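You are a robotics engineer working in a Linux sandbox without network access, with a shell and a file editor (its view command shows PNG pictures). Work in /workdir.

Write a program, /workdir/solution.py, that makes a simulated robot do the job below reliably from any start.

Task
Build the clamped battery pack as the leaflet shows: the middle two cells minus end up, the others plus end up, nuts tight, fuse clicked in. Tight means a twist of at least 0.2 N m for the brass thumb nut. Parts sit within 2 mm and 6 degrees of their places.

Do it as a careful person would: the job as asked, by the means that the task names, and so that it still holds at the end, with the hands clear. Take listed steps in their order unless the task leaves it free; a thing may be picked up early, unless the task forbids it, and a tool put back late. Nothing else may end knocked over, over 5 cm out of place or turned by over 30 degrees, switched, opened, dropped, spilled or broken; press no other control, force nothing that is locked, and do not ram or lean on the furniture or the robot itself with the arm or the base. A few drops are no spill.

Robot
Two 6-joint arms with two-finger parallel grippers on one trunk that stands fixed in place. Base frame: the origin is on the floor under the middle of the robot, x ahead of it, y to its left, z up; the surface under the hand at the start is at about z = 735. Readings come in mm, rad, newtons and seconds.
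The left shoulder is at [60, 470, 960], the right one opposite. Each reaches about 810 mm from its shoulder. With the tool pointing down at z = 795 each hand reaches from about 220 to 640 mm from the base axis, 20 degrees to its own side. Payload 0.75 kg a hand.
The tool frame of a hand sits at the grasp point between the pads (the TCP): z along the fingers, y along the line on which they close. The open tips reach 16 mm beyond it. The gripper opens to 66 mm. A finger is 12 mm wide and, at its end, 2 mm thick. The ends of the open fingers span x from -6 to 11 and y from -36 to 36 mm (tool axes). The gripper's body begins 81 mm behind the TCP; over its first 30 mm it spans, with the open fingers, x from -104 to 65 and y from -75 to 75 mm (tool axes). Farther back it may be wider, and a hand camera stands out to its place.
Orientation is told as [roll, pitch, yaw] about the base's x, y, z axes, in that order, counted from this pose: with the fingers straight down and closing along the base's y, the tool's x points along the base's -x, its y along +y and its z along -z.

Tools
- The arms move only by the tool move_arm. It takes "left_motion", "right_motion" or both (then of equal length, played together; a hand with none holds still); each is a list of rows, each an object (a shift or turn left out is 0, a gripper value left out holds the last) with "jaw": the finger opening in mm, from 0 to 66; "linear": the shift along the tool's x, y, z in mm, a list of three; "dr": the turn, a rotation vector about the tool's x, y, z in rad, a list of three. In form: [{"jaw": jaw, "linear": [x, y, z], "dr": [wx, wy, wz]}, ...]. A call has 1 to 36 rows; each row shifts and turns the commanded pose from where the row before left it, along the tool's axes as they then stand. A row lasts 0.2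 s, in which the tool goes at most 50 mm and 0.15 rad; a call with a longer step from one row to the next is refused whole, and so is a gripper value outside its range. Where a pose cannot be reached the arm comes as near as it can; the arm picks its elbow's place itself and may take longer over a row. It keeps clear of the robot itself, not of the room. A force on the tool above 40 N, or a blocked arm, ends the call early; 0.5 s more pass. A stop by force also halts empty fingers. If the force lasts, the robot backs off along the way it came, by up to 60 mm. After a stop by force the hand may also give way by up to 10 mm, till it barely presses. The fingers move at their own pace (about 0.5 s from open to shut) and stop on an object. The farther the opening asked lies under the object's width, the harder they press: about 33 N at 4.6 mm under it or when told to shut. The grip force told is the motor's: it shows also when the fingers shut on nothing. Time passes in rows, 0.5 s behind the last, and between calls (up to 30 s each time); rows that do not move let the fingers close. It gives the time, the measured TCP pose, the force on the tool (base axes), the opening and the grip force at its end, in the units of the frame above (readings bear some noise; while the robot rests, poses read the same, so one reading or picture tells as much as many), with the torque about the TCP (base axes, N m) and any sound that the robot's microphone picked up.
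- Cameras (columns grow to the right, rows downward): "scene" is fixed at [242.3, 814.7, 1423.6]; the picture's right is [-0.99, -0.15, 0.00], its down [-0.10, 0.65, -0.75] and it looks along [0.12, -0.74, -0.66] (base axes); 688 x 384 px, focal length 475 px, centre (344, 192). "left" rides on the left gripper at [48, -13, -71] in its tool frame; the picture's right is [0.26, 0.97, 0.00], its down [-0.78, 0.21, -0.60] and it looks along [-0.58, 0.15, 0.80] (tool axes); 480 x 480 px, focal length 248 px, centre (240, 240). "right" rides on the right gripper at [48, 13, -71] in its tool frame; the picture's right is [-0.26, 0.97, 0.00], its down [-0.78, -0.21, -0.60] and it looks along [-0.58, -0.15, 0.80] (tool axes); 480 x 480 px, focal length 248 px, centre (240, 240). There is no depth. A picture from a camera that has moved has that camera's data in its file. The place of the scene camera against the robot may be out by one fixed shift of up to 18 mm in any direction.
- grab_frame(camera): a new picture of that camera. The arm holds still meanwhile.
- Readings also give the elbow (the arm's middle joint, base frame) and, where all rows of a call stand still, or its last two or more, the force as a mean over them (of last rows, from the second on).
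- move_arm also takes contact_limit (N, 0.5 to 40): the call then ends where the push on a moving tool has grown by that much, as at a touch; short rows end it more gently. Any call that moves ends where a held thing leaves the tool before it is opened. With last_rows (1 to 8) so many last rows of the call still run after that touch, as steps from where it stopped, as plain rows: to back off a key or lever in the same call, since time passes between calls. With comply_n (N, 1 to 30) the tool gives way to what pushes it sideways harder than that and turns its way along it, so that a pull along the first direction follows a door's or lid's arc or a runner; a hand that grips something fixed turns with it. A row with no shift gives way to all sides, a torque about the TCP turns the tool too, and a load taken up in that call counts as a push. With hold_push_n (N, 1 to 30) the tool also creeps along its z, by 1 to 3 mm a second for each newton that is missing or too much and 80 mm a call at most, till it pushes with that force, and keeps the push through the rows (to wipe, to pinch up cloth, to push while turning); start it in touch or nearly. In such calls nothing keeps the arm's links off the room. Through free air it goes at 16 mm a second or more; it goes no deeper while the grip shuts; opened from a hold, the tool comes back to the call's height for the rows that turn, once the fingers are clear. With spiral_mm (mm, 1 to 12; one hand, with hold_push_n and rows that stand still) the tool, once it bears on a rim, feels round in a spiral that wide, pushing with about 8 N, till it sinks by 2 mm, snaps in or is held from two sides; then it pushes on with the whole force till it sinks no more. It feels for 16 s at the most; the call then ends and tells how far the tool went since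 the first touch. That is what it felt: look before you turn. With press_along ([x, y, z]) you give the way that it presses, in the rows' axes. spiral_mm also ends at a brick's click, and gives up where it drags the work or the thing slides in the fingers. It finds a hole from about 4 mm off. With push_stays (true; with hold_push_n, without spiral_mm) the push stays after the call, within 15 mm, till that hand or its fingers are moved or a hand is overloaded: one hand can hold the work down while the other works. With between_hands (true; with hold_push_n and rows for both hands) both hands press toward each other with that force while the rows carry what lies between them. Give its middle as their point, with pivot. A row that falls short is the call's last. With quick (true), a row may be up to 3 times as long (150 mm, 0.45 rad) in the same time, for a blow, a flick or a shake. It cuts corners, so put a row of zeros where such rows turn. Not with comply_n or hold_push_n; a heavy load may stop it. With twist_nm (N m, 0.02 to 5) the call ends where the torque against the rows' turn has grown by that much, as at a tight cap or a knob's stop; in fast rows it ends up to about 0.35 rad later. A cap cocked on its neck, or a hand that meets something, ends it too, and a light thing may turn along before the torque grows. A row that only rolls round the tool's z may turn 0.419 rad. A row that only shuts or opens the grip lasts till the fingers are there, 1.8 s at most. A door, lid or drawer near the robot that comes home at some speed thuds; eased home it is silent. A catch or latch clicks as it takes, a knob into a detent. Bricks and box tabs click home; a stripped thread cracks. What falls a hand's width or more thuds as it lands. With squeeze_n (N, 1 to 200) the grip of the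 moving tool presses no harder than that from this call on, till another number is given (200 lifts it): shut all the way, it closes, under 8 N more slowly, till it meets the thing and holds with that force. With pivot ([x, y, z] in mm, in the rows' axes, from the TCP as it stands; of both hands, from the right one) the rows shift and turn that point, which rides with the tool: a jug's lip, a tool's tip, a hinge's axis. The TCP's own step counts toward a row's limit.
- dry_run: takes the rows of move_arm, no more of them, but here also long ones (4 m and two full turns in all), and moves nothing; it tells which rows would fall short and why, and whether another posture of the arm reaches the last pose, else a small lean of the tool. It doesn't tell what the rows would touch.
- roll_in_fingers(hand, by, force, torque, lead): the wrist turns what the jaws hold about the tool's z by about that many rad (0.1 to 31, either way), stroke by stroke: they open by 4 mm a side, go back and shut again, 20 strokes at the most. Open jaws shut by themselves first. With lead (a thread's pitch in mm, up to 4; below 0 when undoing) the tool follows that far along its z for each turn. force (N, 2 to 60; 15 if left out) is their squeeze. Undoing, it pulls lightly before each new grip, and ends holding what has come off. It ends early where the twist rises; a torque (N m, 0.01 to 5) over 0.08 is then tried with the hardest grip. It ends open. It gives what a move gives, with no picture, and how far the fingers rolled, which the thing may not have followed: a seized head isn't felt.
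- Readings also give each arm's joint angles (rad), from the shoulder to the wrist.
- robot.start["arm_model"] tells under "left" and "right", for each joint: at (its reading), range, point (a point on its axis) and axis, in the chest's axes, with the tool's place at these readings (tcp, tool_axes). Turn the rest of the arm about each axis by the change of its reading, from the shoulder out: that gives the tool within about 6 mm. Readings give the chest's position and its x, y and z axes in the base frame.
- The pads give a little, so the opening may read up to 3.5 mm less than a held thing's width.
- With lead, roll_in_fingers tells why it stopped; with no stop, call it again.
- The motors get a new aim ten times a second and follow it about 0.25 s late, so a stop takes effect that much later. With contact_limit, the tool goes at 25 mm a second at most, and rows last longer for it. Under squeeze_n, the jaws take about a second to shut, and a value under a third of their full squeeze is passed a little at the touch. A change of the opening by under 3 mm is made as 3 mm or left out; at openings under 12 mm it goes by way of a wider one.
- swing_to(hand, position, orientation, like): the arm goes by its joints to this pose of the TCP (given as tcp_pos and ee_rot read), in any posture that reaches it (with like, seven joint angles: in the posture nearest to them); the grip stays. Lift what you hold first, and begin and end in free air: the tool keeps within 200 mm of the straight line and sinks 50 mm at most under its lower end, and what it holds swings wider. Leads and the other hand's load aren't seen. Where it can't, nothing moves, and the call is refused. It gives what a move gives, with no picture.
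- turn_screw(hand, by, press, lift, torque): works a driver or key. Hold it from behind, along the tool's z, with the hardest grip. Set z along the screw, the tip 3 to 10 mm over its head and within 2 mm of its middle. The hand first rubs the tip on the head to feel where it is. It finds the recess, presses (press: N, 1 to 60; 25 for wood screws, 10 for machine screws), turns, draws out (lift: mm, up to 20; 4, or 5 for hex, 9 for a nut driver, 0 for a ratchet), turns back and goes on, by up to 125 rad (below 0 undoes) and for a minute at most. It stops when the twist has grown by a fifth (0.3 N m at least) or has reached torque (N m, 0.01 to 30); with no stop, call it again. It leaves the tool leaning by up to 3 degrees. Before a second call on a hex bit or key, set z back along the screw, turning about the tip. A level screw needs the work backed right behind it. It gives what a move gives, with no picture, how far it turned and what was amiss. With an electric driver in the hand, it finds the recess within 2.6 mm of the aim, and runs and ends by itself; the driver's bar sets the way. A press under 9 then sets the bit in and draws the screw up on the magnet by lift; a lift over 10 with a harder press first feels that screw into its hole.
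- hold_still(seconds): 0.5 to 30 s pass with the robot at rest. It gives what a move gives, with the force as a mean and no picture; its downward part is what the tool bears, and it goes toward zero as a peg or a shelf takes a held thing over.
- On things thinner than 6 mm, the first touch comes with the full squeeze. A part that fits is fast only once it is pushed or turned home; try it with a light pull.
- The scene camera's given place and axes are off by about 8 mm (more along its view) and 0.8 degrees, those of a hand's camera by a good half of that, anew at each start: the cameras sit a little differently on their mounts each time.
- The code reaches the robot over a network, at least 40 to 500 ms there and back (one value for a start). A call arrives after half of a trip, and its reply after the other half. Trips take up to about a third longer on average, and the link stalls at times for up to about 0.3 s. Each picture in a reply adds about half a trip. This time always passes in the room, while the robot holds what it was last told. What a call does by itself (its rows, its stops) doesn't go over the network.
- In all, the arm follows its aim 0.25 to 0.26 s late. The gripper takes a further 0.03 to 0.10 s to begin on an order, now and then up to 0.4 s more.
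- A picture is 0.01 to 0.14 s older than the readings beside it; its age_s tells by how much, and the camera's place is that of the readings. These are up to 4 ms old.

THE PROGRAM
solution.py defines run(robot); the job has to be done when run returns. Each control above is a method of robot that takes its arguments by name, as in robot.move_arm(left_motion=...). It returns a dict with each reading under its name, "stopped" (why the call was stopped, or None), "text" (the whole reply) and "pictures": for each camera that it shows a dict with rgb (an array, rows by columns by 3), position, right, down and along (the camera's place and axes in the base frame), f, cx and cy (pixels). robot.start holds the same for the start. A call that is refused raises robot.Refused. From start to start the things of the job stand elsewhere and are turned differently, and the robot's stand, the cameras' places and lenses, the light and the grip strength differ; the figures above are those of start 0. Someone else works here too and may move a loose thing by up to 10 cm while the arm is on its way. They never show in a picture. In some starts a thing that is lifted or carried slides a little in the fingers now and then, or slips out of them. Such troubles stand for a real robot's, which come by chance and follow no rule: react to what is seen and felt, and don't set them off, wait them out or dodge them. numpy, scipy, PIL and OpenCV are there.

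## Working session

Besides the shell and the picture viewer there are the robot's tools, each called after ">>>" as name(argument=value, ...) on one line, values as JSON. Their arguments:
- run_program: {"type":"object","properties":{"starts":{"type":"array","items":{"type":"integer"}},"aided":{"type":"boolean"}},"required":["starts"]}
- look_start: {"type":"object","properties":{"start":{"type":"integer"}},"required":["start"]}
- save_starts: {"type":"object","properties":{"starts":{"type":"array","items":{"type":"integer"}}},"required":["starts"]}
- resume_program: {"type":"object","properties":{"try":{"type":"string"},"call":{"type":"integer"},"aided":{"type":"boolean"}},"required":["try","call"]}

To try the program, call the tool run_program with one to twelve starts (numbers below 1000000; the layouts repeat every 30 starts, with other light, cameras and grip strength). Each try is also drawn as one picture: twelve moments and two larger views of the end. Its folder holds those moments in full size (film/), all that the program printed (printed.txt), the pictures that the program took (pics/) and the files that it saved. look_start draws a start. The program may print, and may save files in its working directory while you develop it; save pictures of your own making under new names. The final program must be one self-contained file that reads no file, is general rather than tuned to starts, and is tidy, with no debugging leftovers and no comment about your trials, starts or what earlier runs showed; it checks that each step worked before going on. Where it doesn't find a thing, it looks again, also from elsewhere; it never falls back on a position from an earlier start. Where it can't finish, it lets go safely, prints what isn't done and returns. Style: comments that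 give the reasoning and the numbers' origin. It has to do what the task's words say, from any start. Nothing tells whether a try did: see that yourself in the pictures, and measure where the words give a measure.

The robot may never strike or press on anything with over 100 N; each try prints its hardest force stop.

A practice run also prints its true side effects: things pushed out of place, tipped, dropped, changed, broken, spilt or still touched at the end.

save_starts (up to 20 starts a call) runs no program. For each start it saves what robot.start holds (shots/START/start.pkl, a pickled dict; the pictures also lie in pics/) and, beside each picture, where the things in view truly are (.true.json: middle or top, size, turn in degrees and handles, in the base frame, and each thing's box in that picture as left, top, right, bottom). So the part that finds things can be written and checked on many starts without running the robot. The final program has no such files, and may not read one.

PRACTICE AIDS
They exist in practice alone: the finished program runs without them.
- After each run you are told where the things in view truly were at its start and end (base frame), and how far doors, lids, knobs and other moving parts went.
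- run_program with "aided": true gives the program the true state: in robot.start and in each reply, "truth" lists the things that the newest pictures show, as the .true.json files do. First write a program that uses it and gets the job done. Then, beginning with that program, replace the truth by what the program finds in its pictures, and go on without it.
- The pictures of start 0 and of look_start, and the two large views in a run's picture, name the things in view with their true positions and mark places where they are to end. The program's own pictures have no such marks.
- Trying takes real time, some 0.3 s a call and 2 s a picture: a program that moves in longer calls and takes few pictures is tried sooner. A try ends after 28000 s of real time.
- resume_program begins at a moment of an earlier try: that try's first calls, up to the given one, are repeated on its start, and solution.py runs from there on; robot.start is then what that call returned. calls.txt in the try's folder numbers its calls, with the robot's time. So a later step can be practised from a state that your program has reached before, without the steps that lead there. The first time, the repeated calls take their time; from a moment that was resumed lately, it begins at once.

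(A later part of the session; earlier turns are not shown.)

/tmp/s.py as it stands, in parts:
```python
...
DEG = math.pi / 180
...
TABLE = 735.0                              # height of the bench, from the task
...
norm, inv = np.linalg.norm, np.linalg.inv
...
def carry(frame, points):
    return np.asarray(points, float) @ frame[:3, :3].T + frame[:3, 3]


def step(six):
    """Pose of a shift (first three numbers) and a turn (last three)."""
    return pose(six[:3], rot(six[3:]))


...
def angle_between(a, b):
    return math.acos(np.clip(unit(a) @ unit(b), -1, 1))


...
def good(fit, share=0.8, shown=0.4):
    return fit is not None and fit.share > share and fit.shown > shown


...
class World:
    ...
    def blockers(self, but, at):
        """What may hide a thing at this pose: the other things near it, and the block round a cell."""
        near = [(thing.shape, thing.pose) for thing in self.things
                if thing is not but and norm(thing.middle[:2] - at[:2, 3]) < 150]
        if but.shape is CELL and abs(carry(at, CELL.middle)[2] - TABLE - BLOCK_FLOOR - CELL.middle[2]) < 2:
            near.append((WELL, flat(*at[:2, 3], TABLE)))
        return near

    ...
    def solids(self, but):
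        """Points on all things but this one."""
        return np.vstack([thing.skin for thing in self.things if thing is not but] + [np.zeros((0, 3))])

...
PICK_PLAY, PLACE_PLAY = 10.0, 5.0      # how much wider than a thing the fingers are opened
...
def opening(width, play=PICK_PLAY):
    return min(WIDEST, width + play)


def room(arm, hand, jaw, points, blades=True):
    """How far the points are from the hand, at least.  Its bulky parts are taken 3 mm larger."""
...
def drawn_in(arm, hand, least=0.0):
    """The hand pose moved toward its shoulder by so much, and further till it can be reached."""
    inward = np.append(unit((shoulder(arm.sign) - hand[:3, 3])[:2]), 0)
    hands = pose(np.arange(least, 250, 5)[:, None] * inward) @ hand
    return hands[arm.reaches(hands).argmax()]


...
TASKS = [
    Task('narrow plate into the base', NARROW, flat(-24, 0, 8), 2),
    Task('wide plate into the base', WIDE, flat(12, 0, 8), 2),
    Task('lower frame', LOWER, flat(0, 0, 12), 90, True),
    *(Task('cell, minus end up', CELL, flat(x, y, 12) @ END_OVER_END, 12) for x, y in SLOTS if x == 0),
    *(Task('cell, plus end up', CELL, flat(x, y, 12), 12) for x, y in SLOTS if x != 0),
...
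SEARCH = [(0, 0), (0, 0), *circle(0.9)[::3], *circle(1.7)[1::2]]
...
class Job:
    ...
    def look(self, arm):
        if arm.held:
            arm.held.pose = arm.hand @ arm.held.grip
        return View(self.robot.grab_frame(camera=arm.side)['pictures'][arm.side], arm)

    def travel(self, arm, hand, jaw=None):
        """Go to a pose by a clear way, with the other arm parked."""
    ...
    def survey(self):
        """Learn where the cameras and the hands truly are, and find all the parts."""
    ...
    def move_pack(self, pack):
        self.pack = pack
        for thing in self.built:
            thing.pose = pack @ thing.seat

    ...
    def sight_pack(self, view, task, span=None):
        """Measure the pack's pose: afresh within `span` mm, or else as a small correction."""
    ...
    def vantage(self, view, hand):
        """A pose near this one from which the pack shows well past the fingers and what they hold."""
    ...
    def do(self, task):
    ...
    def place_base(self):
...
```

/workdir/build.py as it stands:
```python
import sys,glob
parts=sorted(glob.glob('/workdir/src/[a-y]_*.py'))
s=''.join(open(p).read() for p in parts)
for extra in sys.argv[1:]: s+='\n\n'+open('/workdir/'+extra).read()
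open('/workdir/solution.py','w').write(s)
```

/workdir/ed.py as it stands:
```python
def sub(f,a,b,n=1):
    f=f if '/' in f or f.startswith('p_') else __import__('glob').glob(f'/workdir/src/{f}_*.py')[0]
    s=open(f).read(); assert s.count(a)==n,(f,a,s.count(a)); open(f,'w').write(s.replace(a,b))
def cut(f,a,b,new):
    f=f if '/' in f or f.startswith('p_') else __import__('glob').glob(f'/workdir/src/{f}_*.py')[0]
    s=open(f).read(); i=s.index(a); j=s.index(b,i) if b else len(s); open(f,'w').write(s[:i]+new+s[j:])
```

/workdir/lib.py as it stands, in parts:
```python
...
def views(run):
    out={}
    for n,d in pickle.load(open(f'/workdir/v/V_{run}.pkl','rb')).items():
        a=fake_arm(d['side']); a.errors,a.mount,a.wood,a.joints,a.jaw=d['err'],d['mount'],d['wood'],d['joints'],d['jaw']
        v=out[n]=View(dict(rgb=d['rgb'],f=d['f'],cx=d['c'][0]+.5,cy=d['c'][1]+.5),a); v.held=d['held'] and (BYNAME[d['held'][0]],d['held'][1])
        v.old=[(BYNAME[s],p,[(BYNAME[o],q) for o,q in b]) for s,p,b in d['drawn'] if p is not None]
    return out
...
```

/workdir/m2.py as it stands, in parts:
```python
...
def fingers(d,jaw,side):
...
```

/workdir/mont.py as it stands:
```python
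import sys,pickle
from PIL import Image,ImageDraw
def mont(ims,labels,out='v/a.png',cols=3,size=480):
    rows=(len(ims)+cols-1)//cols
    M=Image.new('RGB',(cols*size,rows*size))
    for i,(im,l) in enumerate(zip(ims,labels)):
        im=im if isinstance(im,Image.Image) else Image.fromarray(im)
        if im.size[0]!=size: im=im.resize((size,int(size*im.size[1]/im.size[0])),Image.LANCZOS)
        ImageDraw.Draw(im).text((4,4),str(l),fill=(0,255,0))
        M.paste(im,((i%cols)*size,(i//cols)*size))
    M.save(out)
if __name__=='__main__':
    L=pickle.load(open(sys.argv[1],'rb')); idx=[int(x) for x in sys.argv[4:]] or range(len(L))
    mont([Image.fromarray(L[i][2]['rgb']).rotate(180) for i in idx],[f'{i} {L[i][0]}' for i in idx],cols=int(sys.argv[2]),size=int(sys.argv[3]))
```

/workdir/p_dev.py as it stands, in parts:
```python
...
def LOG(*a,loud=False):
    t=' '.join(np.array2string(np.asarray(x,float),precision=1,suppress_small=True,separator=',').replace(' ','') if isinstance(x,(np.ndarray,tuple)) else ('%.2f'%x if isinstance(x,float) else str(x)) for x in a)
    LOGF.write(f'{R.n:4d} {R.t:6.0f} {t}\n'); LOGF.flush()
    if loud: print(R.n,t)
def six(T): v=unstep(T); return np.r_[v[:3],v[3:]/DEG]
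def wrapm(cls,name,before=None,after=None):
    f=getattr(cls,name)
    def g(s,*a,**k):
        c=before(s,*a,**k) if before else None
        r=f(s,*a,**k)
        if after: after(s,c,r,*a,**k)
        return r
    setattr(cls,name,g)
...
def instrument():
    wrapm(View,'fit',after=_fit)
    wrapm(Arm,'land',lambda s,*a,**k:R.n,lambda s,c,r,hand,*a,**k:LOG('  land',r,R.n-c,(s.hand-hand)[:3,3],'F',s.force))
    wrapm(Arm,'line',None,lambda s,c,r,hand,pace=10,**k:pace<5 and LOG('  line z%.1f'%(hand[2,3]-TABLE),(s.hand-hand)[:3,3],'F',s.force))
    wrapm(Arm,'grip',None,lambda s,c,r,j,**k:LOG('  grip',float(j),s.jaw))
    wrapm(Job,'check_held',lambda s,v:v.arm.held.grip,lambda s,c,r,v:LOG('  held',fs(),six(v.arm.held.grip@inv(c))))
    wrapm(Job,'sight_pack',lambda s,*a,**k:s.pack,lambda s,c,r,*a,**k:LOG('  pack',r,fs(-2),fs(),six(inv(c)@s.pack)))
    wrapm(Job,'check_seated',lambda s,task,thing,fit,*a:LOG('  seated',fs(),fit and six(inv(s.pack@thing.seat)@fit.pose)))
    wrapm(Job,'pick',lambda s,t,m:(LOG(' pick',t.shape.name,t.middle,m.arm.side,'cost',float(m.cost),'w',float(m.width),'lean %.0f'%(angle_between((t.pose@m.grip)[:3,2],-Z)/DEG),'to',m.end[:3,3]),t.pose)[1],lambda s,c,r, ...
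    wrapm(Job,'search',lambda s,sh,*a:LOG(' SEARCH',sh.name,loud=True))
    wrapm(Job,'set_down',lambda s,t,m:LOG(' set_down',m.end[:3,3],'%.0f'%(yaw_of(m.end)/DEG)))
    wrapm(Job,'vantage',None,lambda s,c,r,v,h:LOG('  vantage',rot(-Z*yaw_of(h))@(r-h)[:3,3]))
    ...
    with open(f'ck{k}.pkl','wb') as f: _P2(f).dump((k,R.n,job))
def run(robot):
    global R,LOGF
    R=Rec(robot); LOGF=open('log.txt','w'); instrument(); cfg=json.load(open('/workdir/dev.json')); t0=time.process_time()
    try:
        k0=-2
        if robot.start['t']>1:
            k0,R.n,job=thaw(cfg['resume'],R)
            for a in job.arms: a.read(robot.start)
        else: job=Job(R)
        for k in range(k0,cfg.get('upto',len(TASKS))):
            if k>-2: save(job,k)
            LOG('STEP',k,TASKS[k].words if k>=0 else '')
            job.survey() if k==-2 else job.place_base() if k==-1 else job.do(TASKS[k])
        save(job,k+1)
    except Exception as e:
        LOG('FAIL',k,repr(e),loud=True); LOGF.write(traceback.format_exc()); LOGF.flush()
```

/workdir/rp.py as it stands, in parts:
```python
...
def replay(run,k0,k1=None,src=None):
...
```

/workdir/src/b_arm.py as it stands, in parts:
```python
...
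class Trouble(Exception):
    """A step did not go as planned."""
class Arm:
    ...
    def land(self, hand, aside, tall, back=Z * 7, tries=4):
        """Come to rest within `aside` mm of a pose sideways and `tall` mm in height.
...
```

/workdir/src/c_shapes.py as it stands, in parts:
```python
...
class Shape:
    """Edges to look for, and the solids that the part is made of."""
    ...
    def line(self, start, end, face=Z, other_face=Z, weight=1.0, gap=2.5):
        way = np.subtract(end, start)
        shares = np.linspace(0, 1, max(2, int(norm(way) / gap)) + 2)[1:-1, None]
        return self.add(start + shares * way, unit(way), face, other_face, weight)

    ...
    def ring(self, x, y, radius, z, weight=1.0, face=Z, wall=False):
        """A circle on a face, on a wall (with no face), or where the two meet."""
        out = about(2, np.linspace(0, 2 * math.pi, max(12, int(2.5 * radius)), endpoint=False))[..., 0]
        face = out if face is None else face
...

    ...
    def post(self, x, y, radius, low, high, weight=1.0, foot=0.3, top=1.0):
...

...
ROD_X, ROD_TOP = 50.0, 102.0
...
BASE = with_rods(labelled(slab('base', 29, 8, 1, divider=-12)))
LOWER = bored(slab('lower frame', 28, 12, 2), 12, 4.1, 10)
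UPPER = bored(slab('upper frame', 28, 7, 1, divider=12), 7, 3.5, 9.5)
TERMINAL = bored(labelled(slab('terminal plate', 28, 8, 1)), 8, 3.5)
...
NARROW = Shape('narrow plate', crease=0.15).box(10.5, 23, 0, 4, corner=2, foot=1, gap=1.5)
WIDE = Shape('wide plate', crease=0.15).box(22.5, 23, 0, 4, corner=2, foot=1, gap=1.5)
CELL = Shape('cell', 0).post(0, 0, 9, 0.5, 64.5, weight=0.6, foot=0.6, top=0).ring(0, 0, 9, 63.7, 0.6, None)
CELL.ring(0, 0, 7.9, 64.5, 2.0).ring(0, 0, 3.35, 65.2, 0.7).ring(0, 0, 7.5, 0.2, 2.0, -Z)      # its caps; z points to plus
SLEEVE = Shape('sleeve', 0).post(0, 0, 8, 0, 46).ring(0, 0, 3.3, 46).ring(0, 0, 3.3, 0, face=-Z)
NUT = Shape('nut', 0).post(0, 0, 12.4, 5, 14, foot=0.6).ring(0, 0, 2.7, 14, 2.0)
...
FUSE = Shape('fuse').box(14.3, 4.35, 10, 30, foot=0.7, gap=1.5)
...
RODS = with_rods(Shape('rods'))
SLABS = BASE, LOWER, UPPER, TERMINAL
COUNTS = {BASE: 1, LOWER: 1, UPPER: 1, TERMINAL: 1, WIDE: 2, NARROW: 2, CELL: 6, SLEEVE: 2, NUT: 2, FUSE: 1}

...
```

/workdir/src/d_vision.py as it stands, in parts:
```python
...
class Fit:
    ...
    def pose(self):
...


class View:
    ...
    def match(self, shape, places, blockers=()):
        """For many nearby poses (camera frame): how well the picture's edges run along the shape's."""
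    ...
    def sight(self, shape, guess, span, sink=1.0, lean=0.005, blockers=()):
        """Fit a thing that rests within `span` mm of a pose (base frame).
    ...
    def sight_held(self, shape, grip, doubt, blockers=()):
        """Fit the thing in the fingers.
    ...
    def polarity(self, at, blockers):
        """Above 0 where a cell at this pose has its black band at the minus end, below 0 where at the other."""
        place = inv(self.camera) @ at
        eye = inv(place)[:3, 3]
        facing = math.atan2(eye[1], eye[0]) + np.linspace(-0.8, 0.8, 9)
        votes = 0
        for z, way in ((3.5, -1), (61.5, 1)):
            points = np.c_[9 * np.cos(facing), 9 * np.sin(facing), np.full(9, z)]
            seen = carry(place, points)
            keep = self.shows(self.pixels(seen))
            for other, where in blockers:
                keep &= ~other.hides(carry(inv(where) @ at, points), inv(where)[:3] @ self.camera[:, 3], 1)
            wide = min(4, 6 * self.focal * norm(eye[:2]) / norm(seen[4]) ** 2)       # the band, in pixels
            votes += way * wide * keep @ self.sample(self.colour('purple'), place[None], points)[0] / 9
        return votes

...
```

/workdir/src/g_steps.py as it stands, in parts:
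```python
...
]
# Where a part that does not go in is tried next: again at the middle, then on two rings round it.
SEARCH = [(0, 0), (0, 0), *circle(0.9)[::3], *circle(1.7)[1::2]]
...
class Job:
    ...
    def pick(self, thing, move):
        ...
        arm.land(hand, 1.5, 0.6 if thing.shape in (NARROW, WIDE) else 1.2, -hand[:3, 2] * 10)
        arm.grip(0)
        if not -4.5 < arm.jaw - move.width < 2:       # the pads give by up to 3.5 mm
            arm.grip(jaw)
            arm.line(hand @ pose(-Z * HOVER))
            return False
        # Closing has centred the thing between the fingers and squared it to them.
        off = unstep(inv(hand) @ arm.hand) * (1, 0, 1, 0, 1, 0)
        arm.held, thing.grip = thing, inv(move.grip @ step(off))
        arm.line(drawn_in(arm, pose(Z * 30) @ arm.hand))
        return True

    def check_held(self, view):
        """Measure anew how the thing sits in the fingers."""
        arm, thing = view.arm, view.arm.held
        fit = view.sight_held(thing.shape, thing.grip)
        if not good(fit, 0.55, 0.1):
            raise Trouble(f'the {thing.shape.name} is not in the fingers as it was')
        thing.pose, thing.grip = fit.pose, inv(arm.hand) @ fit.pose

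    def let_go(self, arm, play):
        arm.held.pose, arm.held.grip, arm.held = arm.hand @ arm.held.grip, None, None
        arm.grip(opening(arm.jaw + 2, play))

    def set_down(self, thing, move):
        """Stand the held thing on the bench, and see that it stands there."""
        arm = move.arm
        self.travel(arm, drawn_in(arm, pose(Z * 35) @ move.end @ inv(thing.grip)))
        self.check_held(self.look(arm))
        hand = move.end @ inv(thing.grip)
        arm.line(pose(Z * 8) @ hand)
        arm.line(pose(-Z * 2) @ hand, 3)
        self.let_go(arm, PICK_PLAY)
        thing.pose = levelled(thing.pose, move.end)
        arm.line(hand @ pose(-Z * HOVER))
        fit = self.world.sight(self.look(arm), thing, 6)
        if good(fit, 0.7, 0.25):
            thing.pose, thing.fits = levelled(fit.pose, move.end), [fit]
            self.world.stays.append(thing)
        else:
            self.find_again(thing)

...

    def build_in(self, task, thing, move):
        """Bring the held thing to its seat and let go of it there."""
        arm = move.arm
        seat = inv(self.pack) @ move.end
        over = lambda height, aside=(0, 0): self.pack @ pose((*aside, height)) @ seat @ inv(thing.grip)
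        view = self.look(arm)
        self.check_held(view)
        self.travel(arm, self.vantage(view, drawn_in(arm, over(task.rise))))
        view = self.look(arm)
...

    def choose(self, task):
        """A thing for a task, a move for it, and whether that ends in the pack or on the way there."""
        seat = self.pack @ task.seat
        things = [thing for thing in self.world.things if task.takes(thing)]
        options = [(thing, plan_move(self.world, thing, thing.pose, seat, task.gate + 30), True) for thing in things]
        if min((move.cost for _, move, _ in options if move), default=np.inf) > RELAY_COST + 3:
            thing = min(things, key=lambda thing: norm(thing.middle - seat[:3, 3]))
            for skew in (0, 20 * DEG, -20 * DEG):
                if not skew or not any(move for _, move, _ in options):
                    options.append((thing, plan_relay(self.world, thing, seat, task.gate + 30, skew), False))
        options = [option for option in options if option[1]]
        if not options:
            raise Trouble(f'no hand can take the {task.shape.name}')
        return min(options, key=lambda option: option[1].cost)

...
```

View /workdir/v/a.png

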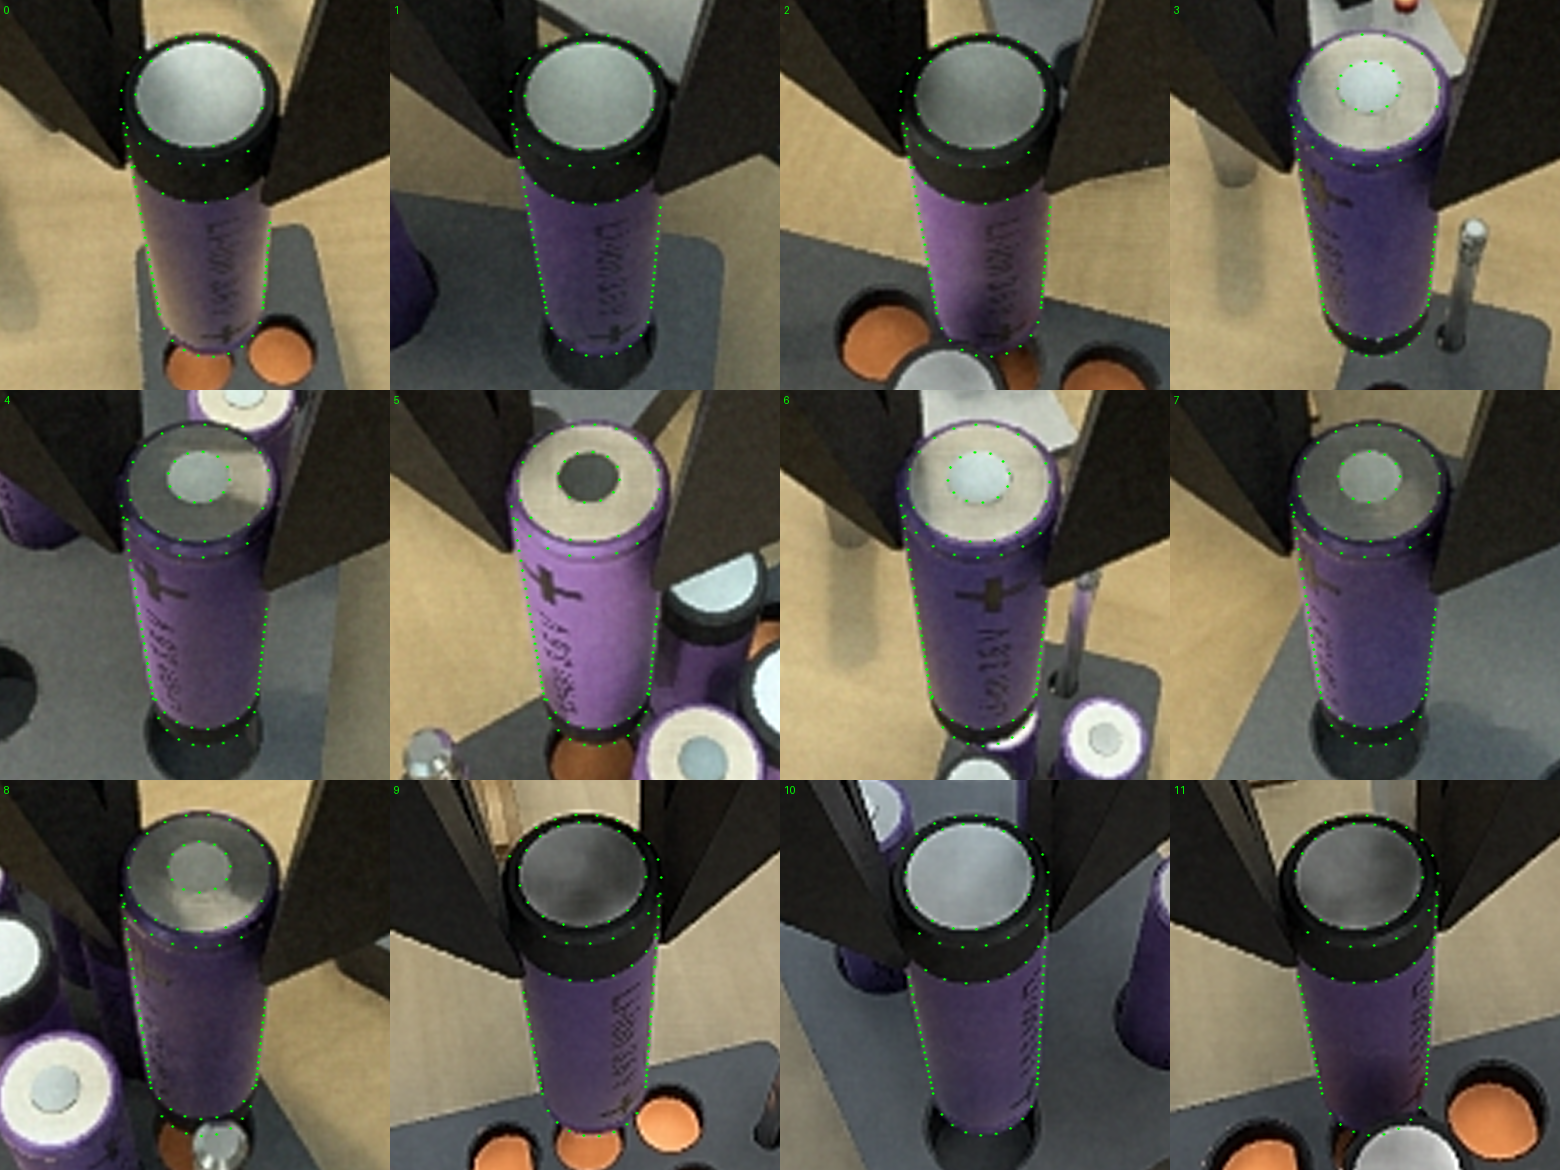

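```bash
cd /workdir && python3 - <<'E'
from ed import *
cut('c',"CELL = Shape('cell', 0)","SLEEVE = ","""CELL = Shape('cell', 0).post(0, 0, 9, 0.8, 64.5, weight=0.6, foot=0.6, top=0)       # z points to its plus end
CELL.ring(0, 0, 7.35, 0.1, 2.0, -Z).ring(0, 0, 9, 9.3, 1.5, None)                   # the minus cap and the black band
CELL.ring(0, 0, 9, 63, 0.6, None).ring(0, 0, 7.95, 64.5, 2.0).ring(0, 0, 3.45, 65.2, 0.7)      # the plus cap
""")
sub('d',"((3.5, -1), (61.5, 1))","((4.5, -1), (60.5, 1))")
cut('g',"        arm.held, thing.grip = thing, inv(move.grip @ step(off))","    def set_down",'''        arm.held, thing.grip = thing, inv(move.grip @ step(off))
        self.check_held(self.look(arm), AS_TAKEN)
        arm.line(drawn_in(arm, pose(Z * 30) @ arm.hand))
        return True

    def check_held(self, view, doubt=AS_CARRIED):
        """Measure anew how the thing sits in the fingers."""
        arm, thing = view.arm, view.arm.held
        fit = view.sight_held(thing.shape, thing.grip, doubt, self.world.blockers(thing, thing.pose))
        if not good(fit, 0.55, 0.1):
            raise Trouble(f'the {thing.shape.name} is not in the fingers as it was')
        thing.pose, thing.grip = fit.pose, inv(arm.hand) @ fit.pose

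    def let_go(self, arm):
        """Open the fingers as far as the neighbours allow."""
        thing, hand = arm.held, arm.hand
        points = self.world.solids(thing)
        points = points[points[:, 2] > hand[2, 3] + 1.5]
        jaws = [opening(arm.jaw + 1.5, play) for play in (20, 14, 9, PLACE_PLAY)]
        thing.pose, thing.grip, arm.held = hand @ thing.grip, None, None
        arm.grip(next((jaw for jaw in jaws if room(arm, hand, jaw, points) > 3), jaws[-1]))

''')
sub('g',"self.let_go(arm, PICK_PLAY)","self.let_go(arm)")
sub('g',"""# Where a part that does not go in""","""# How far a thing may sit from where it is believed to in the fingers: along x, along z, and turned about y.
AS_TAKEN = (1.7, 0.7, 0.015)       # it still stands at its known height
AS_CARRIED = (0.3, 3.3, 0.09)      # it can have slid down or tipped
# Where a part that does not go in""")
cut('g',"    def build_in","    def choose",'''    def aim(self, arm, task, span=None):
        """See in one picture how the thing is held and where the pack stands."""
        view = self.look(arm)
        self.check_held(view)
        return self.sight_pack(view, task, span)

    def miss(self, thing, at=None):
        """How far a thing's middle is from its seat, in the pack's axes."""
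        return carry(inv(self.pack) @ (thing.pose if at is None else at), thing.shape.middle) - carry(thing.seat, thing.shape.middle)

    def build_in(self, task, thing, move):
        """Bring the held thing to its seat and let go of it there."""
        arm = move.arm
        thing.seat = inv(self.pack) @ move.end

        def over(height, aside=(0, 0)):
            """The hand's pose that holds the thing so high over its seat.  A plate levels itself as it drops."""
            grip = pose(thing.grip[:3, 3], inv(move.grip)[:3, :3]) if task.shape in PLATES else thing.grip
            return self.pack @ pose((*aside, height)) @ thing.seat @ inv(grip)

        view = self.look(arm)
        self.check_held(view)
        self.travel(arm, self.vantage(view, drawn_in(arm, over(task.rise))))
        if not self.aim(arm, task, 8):
            raise Trouble('the pack is not where it was')
        arm.line(drawn_in(arm, over(task.rise)), 15)
        arm.line(over(task.gate + 30))
        self.aim(arm, task)
        if task.shape in PLATES:
            self.lay(arm, task, over)
        elif task.shape is NUT:
            self.screw_on(arm, task, over)
        else:
            self.insert(arm, task, over)
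            if task.shape is FUSE:
                self.click_in(arm, task, over)
            self.let_go(arm)
        arm.line(pose(Z * 45) @ arm.hand, 6)
        view = self.look(arm)
        self.sight_pack(view, task, 4)
        fit = view.sight(thing.shape, self.pack @ thing.seat, 3, 2.5, 0.03, self.world.blockers(thing, thing.pose))
        self.check_seated(task, thing, fit)
        self.built.append(thing)
        self.move_pack(self.pack)
        arm.line(drawn_in(arm, pose(Z * max(0, TABLE + ROD_TOP + 25 - arm.hand[2, 3])) @ arm.hand))

    def check_seated(self, task, thing, fit):
        pass

    def lay(self, arm, task, over):
        """Let a plate drop the last few mm into its pocket, which has 1 mm of play all round.

        Touching the ridge with it would drag the light base along.
        """
        plate = arm.held
        for _ in range(4):
            for _ in range(4):
                arm.land(over(4.5), 0.45, 1.5, tries=6)
                self.aim(arm, task)
                if np.abs(self.miss(plate)[:2]).max() < 0.5:
                    break
            grip = plate.grip
            self.let_go(arm)
            view = self.look(arm)
            self.sight_pack(view, task, 3)
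            fit = view.sight(plate.shape, self.pack @ plate.seat, 3, 0.15, 0.003, self.world.blockers(plate, plate.pose))
            self.check_seated(task, plate, fit)
            if not good(fit, 0.5, 0.3):
                break
            if np.abs(self.miss(plate, fit.pose)[:2]).max() < 0.85:
                return
            # It lies with one edge on the ridge.  Take it again, with the fingertips just over that.
            plate.pose, plate.grip = pose(Z) @ fit.pose, grip
            arm.land(over(1.3, self.miss(plate)[:2]), 1.5, 0.6)
            arm.grip(0)
            arm.held, plate.grip = plate, pose((*(inv(arm.hand) @ plate.pose)[:3, 3] * (1, 0, 1),), grip[:3, :3])
            self.check_held(self.look(arm), (1.7, 1.0, 0.05))
        raise Trouble(f'the {plate.shape.name} does not lie in its pocket')

    def insert(self, arm, task, over):
        """Lower the held thing into its hole or over the rods.  Where it is stopped, lift it and try beside."""
        for aside in SEARCH:
            arm.land(over(task.gate + 3, aside), 0.7, 2)
            if self.sink(arm, task, lambda height: over(height, aside)):
                return
            self.look(arm)
            arm.line(over(task.gate + 8), 6)
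            self.aim(arm, task)
        raise Trouble(f'the {task.shape.name} does not go in')

    def sink(self, arm, task, over):
        """Go down to the seat in stages, so that a jam builds up no more than about 15 N.  Tells whether it got there."""
        levels = np.r_[task.gate - 5, np.linspace(task.gate - 9, -1, int(task.gate / 9) + 1)]
        for level in levels:
            arm.line(over(level), 3.5)
            short = (arm.hand - over(max(level, 0)))[2, 3]
            # The arm bends under a load, so its readings show only part of the way that it falls short.
            if short + max(arm.force[2] - 4, 0) / 3 * (level > 2) > 3:
                return False
            if level == levels[0] and task.shape in SLABS:       # stopped on one rod only, it tips in the fingers
                self.check_held(self.look(arm))
                if angle_between(arm.held.pose[:3, 2], self.pack[:3, 2]) > 3 * DEG:
                    return False
        return True

''')
sub('c',"SLABS = BASE, LOWER, UPPER, TERMINAL\n","SLABS, PLATES = (BASE, LOWER, UPPER, TERMINAL), (NARROW, WIDE)\n")
sub('p_dev.py',"lambda s,v:v.arm.held.grip,lambda s,c,r,v:LOG","lambda s,v,*a:v.arm.held.grip,lambda s,c,r,v,*a:LOG")
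sub('p_dev.py',"fit and six(inv(s.pack@thing.seat)@fit.pose))","fit and s.miss(thing,fit.pose),fit and six(inv(s.pack@thing.seat)@fit.pose)[3:])")
sub('p_dev.py',"    wrapm(Job,'search'","    wrapm(Job,'aim',None,lambda s,c,r,arm,*a:LOG('  miss',s.miss(arm.held)))\n    wrapm(Job,'sink',None,lambda s,c,r,*a:LOG('  sink',r))\n    wrapm(Job,'search'")
sub('p_dev.py',"            job.survey() if k==-2 else job.place_base() if k==-1 else job.do(TASKS[k])","            dostep(job,k)")
sub('p_dev.py',"def run(robot):","def dostep(job,k): job.survey() if k==-2 else job.place_base() if k==-1 else job.do(TASKS[k])\ndef run(robot):")
E
echo '{"upto":15}' > dev.json; python3 build.py p_dev.py
```

```text
(no output)
```

>>> run_program(starts=[7,11])

```text
start 7: the program ran to its end; ended at 743 s after 415 calls; force stops 0; side effects: none; picture: runs/017_start7/film.png
truly, at the start (base frame, mm): pack base middle [331.0, 158.0, 786.0], turned -177.0 degrees; narrow copper plate middle [315.0, 514.0, 749.0], turned -102.0 degrees; wide copper plate middle [305.0, 465.0, 749.0], turned -102.0 degrees; wide copper plate middle [291.0, 399.0, 749.0], turned -102.0 degrees; narrow copper plate middle [280.0, 346.0, 749.0], turned -102.0 degrees; lower cell frame middle [409.0, 381.0, 741.0], turned 106.0 degrees; pack cell middle [294.0, 41.0, 771.0], turned -62.0 degrees; pack cell middle [351.0, 24.0, 771.0], turned -62.0 degrees; pack cell middle [333.0, -33.0, 771.0], turned -62.0 degrees; pack cell middle [331.0, 61.0, 771.0], turned -62.0 degrees; pack cell middle [314.0, 4.0, 771.0], turned -62.0 degrees; pack cell middle [370.0, -13.0, 771.0], turned -62.0 degrees; spacer sleeve middle [429.0, 247.0, 758.0], turned 100.0 degrees; spacer sleeve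 middle [527.0, 139.0, 758.0], turned 87.0 degrees; upper cell frame middle [520.0, 412.0, 740.0], turned -68.0 degrees; terminal plate middle [519.0, 236.0, 744.0], turned -141.0 degrees
truly, at the end (base frame, mm): pack base middle [330.0, 159.0, 786.0], turned -177.0 degrees; narrow copper plate middle [315.0, 514.0, 749.0], turned -102.0 degrees; wide copper plate middle [400.0, 260.0, 737.0], turned -153.0 degrees; lower cell frame middle [330.0, 158.0, 755.0], turned -177.0 degrees; pack cell middle [354.0, 147.0, 781.0], turned 54.0 degrees; pack cell middle [306.0, 145.0, 781.0], turned -30.0 degrees; pack cell middle [330.0, 146.0, 781.0], turned -79.0 degrees; pack cell middle [329.0, 170.0, 781.0], turned -13.0 degrees; pack cell middle [305.0, 168.0, 781.0], turned 61.0 degrees; pack cell middle [352.0, 171.0, 781.0], turned 5.0 degrees; spacer sleeve middle [379.0, 161.0, 784.0], turned 169.0 degrees; spacer sleeve middle [281.0, 156.0, 784.0], turned -53.0 degrees; upper cell frame middle [329.0, 158.0, 811.0], turned -177.0 degrees; terminal plate middle [519.0, 236.0, 744.0], turned -141.0 degrees; brass thumb nut middle [518.0, 42.0, 742.0], turned 20.0 degrees; brass thumb nut middle [565.0, 27.0, 742.0], turned 68.0 degrees
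415 FAIL 12 Trouble('the left arm was stopped on its way')
calls 415 cpu 82 ['431088'] 4080364

start 11: the program ran to its end; ended at 459 s after 255 calls; force stops 0; side effects: pk cell2 is still touched; picture: runs/017_start11/film.png
truly, at the start (base frame, mm): pack base middle [402.0, 33.0, 786.0], turned -179.0 degrees; narrow copper plate middle [309.0, 361.0, 749.0], turned -90.0 degrees; wide copper plate middle [309.0, 311.0, 749.0], turned -90.0 degrees; wide copper plate middle [308.0, 243.0, 749.0], turned -90.0 degrees; narrow copper plate middle [308.0, 189.0, 749.0], turned -90.0 degrees; lower cell frame middle [404.0, 337.0, 741.0], turned 85.0 degrees; pack cell middle [285.0, -44.0, 771.0], turned -94.0 degrees; pack cell middle [324.0, -89.0, 771.0], turned -94.0 degrees; pack cell middle [280.0, -128.0, 771.0], turned -94.0 degrees; pack cell middle [327.0, -47.0, 771.0], turned -94.0 degrees; pack cell middle [282.0, -86.0, 771.0], turned -94.0 degrees; pack cell middle [322.0, -131.0, 771.0], turned -94.0 degrees; spacer sleeve middle [530.0, 222.0, 758.0], turned 34.0 degrees; spacer sleeve middle [353.0, 126.0, 758.0], turned -29.0 degrees; upper cell frame middle [507.0, 338.0, 740.0], turned -109.0 degrees; terminal plate middle [555.0, 101.0, 744.0], turned -22.0 degrees
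truly, at the end (base frame, mm): pack base middle [402.0, 33.0, 786.0], turned -179.0 degrees; narrow copper plate middle [309.0, 361.0, 749.0], turned -90.0 degrees; wide copper plate middle [309.0, 311.0, 749.0], turned -90.0 degrees; wide copper plate middle [390.0, 33.0, 747.0], turned 1.0 degrees; narrow copper plate middle [426.0, 33.0, 747.0], turned -180.0 degrees; lower cell frame middle [403.0, 33.0, 755.0], turned -178.0 degrees; pack cell middle [427.0, 45.0, 781.0], turned -10.0 degrees; pack cell middle [325.0, -88.0, 772.0], turned -94.0 degrees; pack cell middle [403.0, 21.0, 781.0], turned -76.0 degrees; pack cell middle [402.0, 45.0, 781.0], turned -27.0 degrees; pack cell middle [283.0, -86.0, 771.0], turned -94.0 degrees; spacer sleeve middle [530.0, 222.0, 758.0], turned 34.0 degrees; spacer sleeve middle [353.0, 126.0, 758.0], turned -29.0 degrees; upper cell frame middle [507.0, 338.0, 740.0], turned -109.0 degrees; terminal plate middle [555.0, 101.0, 744.0], turned -22.0 degrees; brass thumb nut middle [419.0, -82.0, 742.0], turned -84.0 degrees
255 FAIL 7 Trouble('the cell is not in the fingers as it was')
calls 255 cpu 84 ['430348'] 4080364
```

```bash
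cd /workdir && cat > lg.py <<'E'
import sys,re
run=sys.argv[1]; a,b=(int(x) for x in sys.argv[2:4]); k=-9; drop=sys.argv[4:] 
for l in open(f'/workdir/runs/{run}/log.txt'):
    m=re.match(r'\s*\d+\s+\d+ STEP (-?\d+)',l)
    if m: k=int(m.group(1))
    if a<=k<=b and re.match(r'\s*\d+\s+\d+ ',l) and not any(d in l for d in drop+['vantage']):
        p=l.split(None,2); print(p[0],re.sub(r'(?<=\d)\.(?=[,\]])','',re.sub(r'-0\.(?=[,\]])','0',p[2].rstrip())).replace('True','T').replace('False','NO')[:150])
E
python3 lg.py 017_start7 0 2 line; python3 lg.py 017_start7 9 12 line; grep -c "sink False" runs/017_start*/log.txt
```

```text
46 STEP 0 narrow plate into the base
46 pick narrow plate [271.5,348.1,749] left cost 5.11 w 46.00 lean 0 to [345.8,161.9,743]
51 land T 2 [0.8,-0.6,0.1] F [0.9,-0.3,4]
52 grip 0.00 44.90
53 held narr:1.00/1.00 [-0.1,0.2,0.3,-0.1,0.2,0.1]
54 picked T narr:1.00/1.00 [0.6,-0.1,-0.6]
55 held narr:0.99/1.00 [-0.1,0,0.2,-0.1,0.9,0]
57 held narr:1.00/1.00 [-0.1,0,0.1,-0.1,-0.2,0]
57 pack T narr:1.00/1.00 base:0.95/0.83 [-0.3,0.1,1.9,-0.1,0.2,0.1]
57 miss [30.1,28.3,114.6]
60 held narr:1.00/0.76 [0,0,0,0,0,-0.1]
60 pack T narr:1.00/0.76 base:0.91/0.78 [0.3,-0.2,0,0,-0.1,0.1]
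60 miss [-0.5,-0.1,31.9]
61 land T 1 [0,0.1,-1.2] F [1,-1.4,2.1]
62 held narr:0.98/0.75 [0,0,0,0,-0.2,0]
62 pack T narr:0.98/0.75 base:0.92/0.72 [-0.1,0.1,-0.3,0,0.1,0]
62 miss [0,-0.2,3.7]
63 grip 66.00 65.80
64 pack T base:0.92/0.72 base:0.91/0.81 [0,0,0.1,0,0.1,-0.1]
64 seated narr:0.97/0.51 [-0.3,-0.9,0] [0,0,0]
68 land T 4 [-0.3,0.6,0.3] F [-0.6,0.2,2.9]
69 grip 0.00 44.90
70 held narr:0.88/0.51 [-0.3,0.3,1,0.2,-1.1,-0.2]
74 land T 4 [-0.5,-0.1,0] F [0.8,-1.3,3]
75 held narr:0.99/0.74 [-0.2,0,0.6,0.1,0.8,-0.1]
75 pack T narr:0.99/0.74 base:0.93/0.72 [0,-0.7,0.5,0,0,0.5]
75 miss [0.7,1,3.4]
78 land T 3 [0.1,0.4,0.1] F [1.3,-0.7,2.8]
79 held narr:0.99/0.75 [-0.1,0,0.1,0,-0.2,0]
79 pack T narr:0.99/0.75 base:0.94/0.72 [0,-0.2,-0.3,0,0,0.1]
79 miss [-0.1,-0.2,4.8]
80 grip 66.00 65.80
81 pack T base:0.94/0.72 base:0.91/0.82 [-0.3,-0.1,-0.2,0,0,0.1]
81 seated narr:0.84/0.51 [0,-0.9,0] [0,0,1.4]
83 land T 2 [1.1,-1.1,0.2] F [-0.4,0.1,3.4]
84 grip 0.00 44.90
85 held narr:0.81/0.51 [0.2,0.3,0.8,0,-1.8,0.1]
88 land T 3 [0.2,0.2,0.6] F [-0.6,-0.6,2.5]
89 held narr:0.94/0.76 [-0.3,0.1,-1.4,0,8.1,0]
89 pack T narr:0.94/0.76 base:0.93/0.72 [0.2,0,0,0,0,0]
89 miss [-0.3,-0.1,6.4]
90 grip 66.00 65.80
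91 pack T base:0.93/0.72 base:0.91/0.82 [0,0,0,0.1,0,0]
91 seated narr:0.91/0.51 [0,-0.8,0] [0,0,0.8]
93 pack T narr:0.91/0.51 base:0.90/0.89 [0,-0.1,0.3,0,0,0]
93 seated narr:0.91/0.73 [-0.4,0.2,1] [-0.4,0.1,-0.4]
94 STEP 1 wide plate into the base
94 pick wide plate [282.2,401.2,749] left cost 5.37 w 46.00 lean 0 to [310.1,161.1,744.8]
98 land T 2 [0.6,-1.1,0.1] F [-0.3,-0.1,4.3]
99 grip 0.00 45.10
100 held wide:0.99/1.00 [0.4,0.2,-0.5,-0.3,-0.1,0.4]
101 picked T wide:0.99/1.00 [0.4,-0.3,-0.4]
102 held wide:1.00/1.00 [0.2,-0.1,-0.4,-0.1,0.5,0]
104 held wide:0.99/1.00 [0,0,0.1,0,0,-0.1]
104 pack T wide:0.99/1.00 base:0.91/0.74 [-0.1,0,0.4,0,0,0]
104 miss [-58.7,33.6,115.9]
107 held wide:0.99/0.76 [0,0,0.1,0,-0.1,0.1]
107 pack T wide:0.99/0.76 base:0.93/0.66 [-0.2,-0.2,-0.5,0,0.1,0]
107 miss [0.9,-1.5,32.3]
110 land T 3 [-0.2,-0.2,-1.9] F [-2.2,1.4,3]
111 held wide:0.97/0.79 [0.2,0,0.9,0,-2.6,-0.2]
111 pack T wide:0.97/0.79 base:0.96/0.67 [-0.3,-0.2,0.1,0,0,0]
111 miss [0.7,0.3,1.8]
112 land T 1 [-0.4,-0.1,-1.3] F [1,-1.3,3.4]
113 held wide:0.96/0.77 [-0.2,0,-0.9,0.1,1.9,0.2]
113 pack T wide:0.96/0.77 base:0.97/0.67 [0.1,0,-0.3,0,0,-0.1]
113 miss [0.1,0.1,4.2]
114 grip 51.60 52.10
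115 pack T base:0.97/0.67 base:0.98/0.72 [0.1,0,0.1,0,-0.1,0.1]
115 seated wide:0.97/0.59 [0.3,0,0] [0,0,-0.2]
117 pack T wide:0.97/0.59 base:0.96/0.85 [0,0,-0.1,-0.1,0.1,-0.1]
117 seated wide:1.00/0.63 [1.8,0.9,2] [-0.5,-0.6,-0.1]
118 STEP 2 lower frame
118 pick lower frame [400.2,383.6,741] left cost 2.41 w 56.00 lean 10 to [322.3,162.1,748.6]
121 land T 1 [-0.1,-0.5,-0.5] F [1.6,-0.7,3.4]
122 grip 0.00 55.50
123 held lowe:0.75/1.00 [0.5,0.1,0.3,0.1,-0.2,-0.2]
124 picked T lowe:0.75/1.00 [0,0.7,0]
125 held lowe:0.82/1.00 [-0.4,0,-0.1,0.2,0.3,0]
127 held lowe:0.88/1.00 [-0.2,0,-0.1,0,0.1,0]
127 pack T lowe:0.88/1.00 base:0.92/0.85 [0.4,0.6,0,0.1,-0.2,0]
127 miss [-36.9,-87.9,124.1]
130 held lowe:0.88/1.00 [0,0,0,0,0.1,0]
130 pack NO lowe:0.88/1.00 base:None [0,0,0,0,0,0]
130 miss [-0.6,-0.3,118.8]
131 land T 1 [0.2,0.5,-1.3] F [1,-1.8,3.1]
133 held lowe:0.86/1.00 [0,0,0,0,0,0]
144 sink T
145 grip 66.00 65.50
147 pack T lowe:0.86/1.00 base:0.93/0.15 [-0.1,0,-0.4,0.1,0,-0.1]
147 seated lowe:0.94/0.96 [0.7,-0.3,0.9] [0.3,-0.6,0]
278 STEP 9 sleeve
278 pick sleeve [420.1,249.7,758] left cost 1.15 w 16.00 lean 0 to [370.4,163.5,761.7]
281 land T 1 [-0.6,-0.7,-0.7] F [1.3,-0.6,2.9]
282 grip 0.00 14.60
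283 held slee:0.85/0.81 [0.1,-0.1,0.2,0.1,-0.1,0]
284 picked T slee:0.85/0.81 [-1.1,-0.3,0.4]
285 held slee:0.93/0.81 [-0.1,0.1,0.3,0,-0.3,0]
287 held slee:0.95/0.81 [-0.1,0,-0.1,0,-0.2,0]
287 pack T lowe:0.88/0.46 rods:0.75/0.45 [-0.1,0.1,-0.4,0,0.1,0]
287 miss [-0.9,0.5,112.7]
290 held slee:0.89/0.81 [0,0,0,0,0,0]
290 pack T lowe:0.90/0.46 rods:0.70/0.45 [-0.1,-0.1,0.3,0,0,0.1]
290 miss [-0.4,0.8,108.9]
294 land NO 4 [-1.1,-0.9,0] F [-0.3,-1,3.6]
295 sink NO
298 held slee:0.95/0.81 [0,0,0.2,-0.1,0.2,0]
298 pack T lowe:0.88/0.44 rods:0.75/0.25 [0,0.1,-0.3,0,0,-0.1]
298 miss [0.1,2,89.1]
300 land T 2 [0.6,-0.4,0.1] F [0.4,-1.3,3.5]
310 sink T
311 grip 36.10 36.70
313 pack T lowe:0.86/0.35 rods:0.62/0.45 [-0.8,-0.4,-1.4,-0.1,-0.1,0.1]
313 seated slee:0.87/0.79 [0.2,0,0.8] [0.4,-0.2,0]
314 STEP 10 sleeve
314 pick sleeve [518.3,141.7,758] left cost 1.29 w 16.00 lean 0 to [271.5,158.5,758.9]
319 land T 3 [1.4,0.1,0.7] F [0.3,-1.6,2.8]
320 grip 0.00 15.00
321 held slee:0.87/0.83 [0.3,-0.1,0.1,-0.6,0.1,0]
322 picked T slee:0.87/0.83 [0.2,1.1,0.8]
323 held slee:0.91/0.83 [-0.1,0.1,0.1,-0.3,0.1,0]
325 held slee:0.86/0.84 [0,0,-0.2,-0.2,-0.6,0]
325 pack T lowe:0.88/0.46 rods:0.66/0.46 [0.2,0.1,0.7,0,0,-0.1]
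325 miss [-0.7,0.5,110.9]
328 held slee:0.86/0.84 [0,0,0,0,0,0]
328 pack T lowe:0.89/0.45 rods:0.66/0.40 [0.6,0.5,0.1,0,0,0.2]
328 miss [-1,-1.7,107.9]
332 land T 4 [-0.7,-0.4,-0.6] F [-1.6,-0.3,2.6]
333 sink NO
336 held slee:0.73/0.83 [0,-0.1,-0.6,0.3,-2.7,0]
336 pack T lowe:0.95/0.44 rods:0.78/0.35 [-0.2,-0.4,0,0,0,-0.1]
336 miss [0.7,2.3,89.1]
338 land T 2 [-0.1,0.5,-0.9] F [0.6,-0.1,3.1]
343 sink NO
346 held slee:0.86/0.84 [0,0,0.4,0.6,1.8,0]
346 pack T lowe:0.92/0.44 rods:0.78/0.23 [0.1,-0.4,0,0,0,0.1]
346 miss [0.2,2.7,88.5]
348 land T 2 [0.1,0.2,-1.1] F [-0.2,-0.9,2.2]
349 sink NO
352 held slee:0.86/0.84 [-0.1,0,0.1,0.3,0.4,0]
352 pack T lowe:0.88/0.46 rods:0.84/0.24 [0.3,0.2,-0.1,0,0,0.2]
352 miss [-1.2,1.9,88.4]
354 land T 2 [-0.6,-0.2,-1.4] F [-0.1,-0.9,3]
355 sink NO
358 held slee:0.88/0.83 [0,-0.1,-0.2,0.4,-0.4,0]
358 pack T lowe:0.86/0.45 rods:0.78/0.28 [0,0.2,0.1,0,0,0.1]
358 miss [0.4,1.4,88.7]
361 land T 3 [-0.6,-0.2,0.4] F [0.4,-0.8,3.5]
371 sink T
372 grip 36.30 35.80
374 pack T lowe:0.81/0.36 rods:0.53/0.45 [-0.6,-0.2,-0.1,0.1,-0.1,-0.1]
374 seated slee:0.84/0.83 [-1.7,-0.2,1.3] [-0.2,0,0]
375 STEP 11 upper frame
375 pick upper frame [510.7,415.3,739.5] left cost 1.14 w 56.00 lean 0 to [320.5,161.3,806.1]
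381 land T 3 [-0.6,-0.5,-1.2] F [-7,0.6,2.6]
382 grip 0.00 55.20
383 held uppe:0.95/0.98 [-0.1,0.1,0.2,-0.3,0,-0.4]
384 picked T uppe:0.95/0.98 [-0.1,-0.4,0.1]
385 held uppe:0.95/0.98 [0,0,0,-0.1,0,0]
387 held uppe:0.90/0.98 [0,0,-0.1,-0.1,0,0]
387 pack T lowe:0.92/0.39 rods:None [-0.3,0.7,0.5,0,-0.1,-0.1]
387 miss [5.4,88,55.9]
390 held uppe:0.90/0.98 [0,0,0,0,0,0]
390 pack NO uppe:0.90/0.98 lowe:None [0,0,0,0,0,0]
390 miss [0.3,-1.1,60]
393 land T 3 [-0.7,-0.5,-1.1] F [-0.7,-1.5,3.2]
395 held uppe:0.93/0.98 [0,0,0,0,0,0]
399 sink T
400 grip 66.00 66.00
402 pack NO uppe:0.93/0.98 lowe:None [0,0,0,0,0,0]
402 seated uppe:0.95/0.76 [0.6,-0.4,-1] [0,-0.4,-0.1]
403 STEP 12 wide plate into the upper frame
403 pick wide plate [296,467.9,749] left cost 0.82 w 46.00 lean 0 to [333,161.3,813.8]
410 land T 4 [-0.4,-0.2,-0.4] F [-0.1,0.7,3.8]
411 grip 0.00 45.10
412 held wide:1.00/1.00 [1.3,0,-0.8,-0.1,0,-0.2]
413 picked T wide:1.00/1.00 [0.3,-0.6,-1.1]
414 held wide:0.94/1.00 [0.1,0,-0.3,0.1,0.1,0]
415 !! move_arm stopped in row 19 (left hand): the held thing left the tool; the commanded pose is now the measured one t: 743.3
415 FAIL 12 Trouble('the left arm was stopped on its way')
runs/017_start11/log.txt:1
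runs/017_start7/log.txt:5
```

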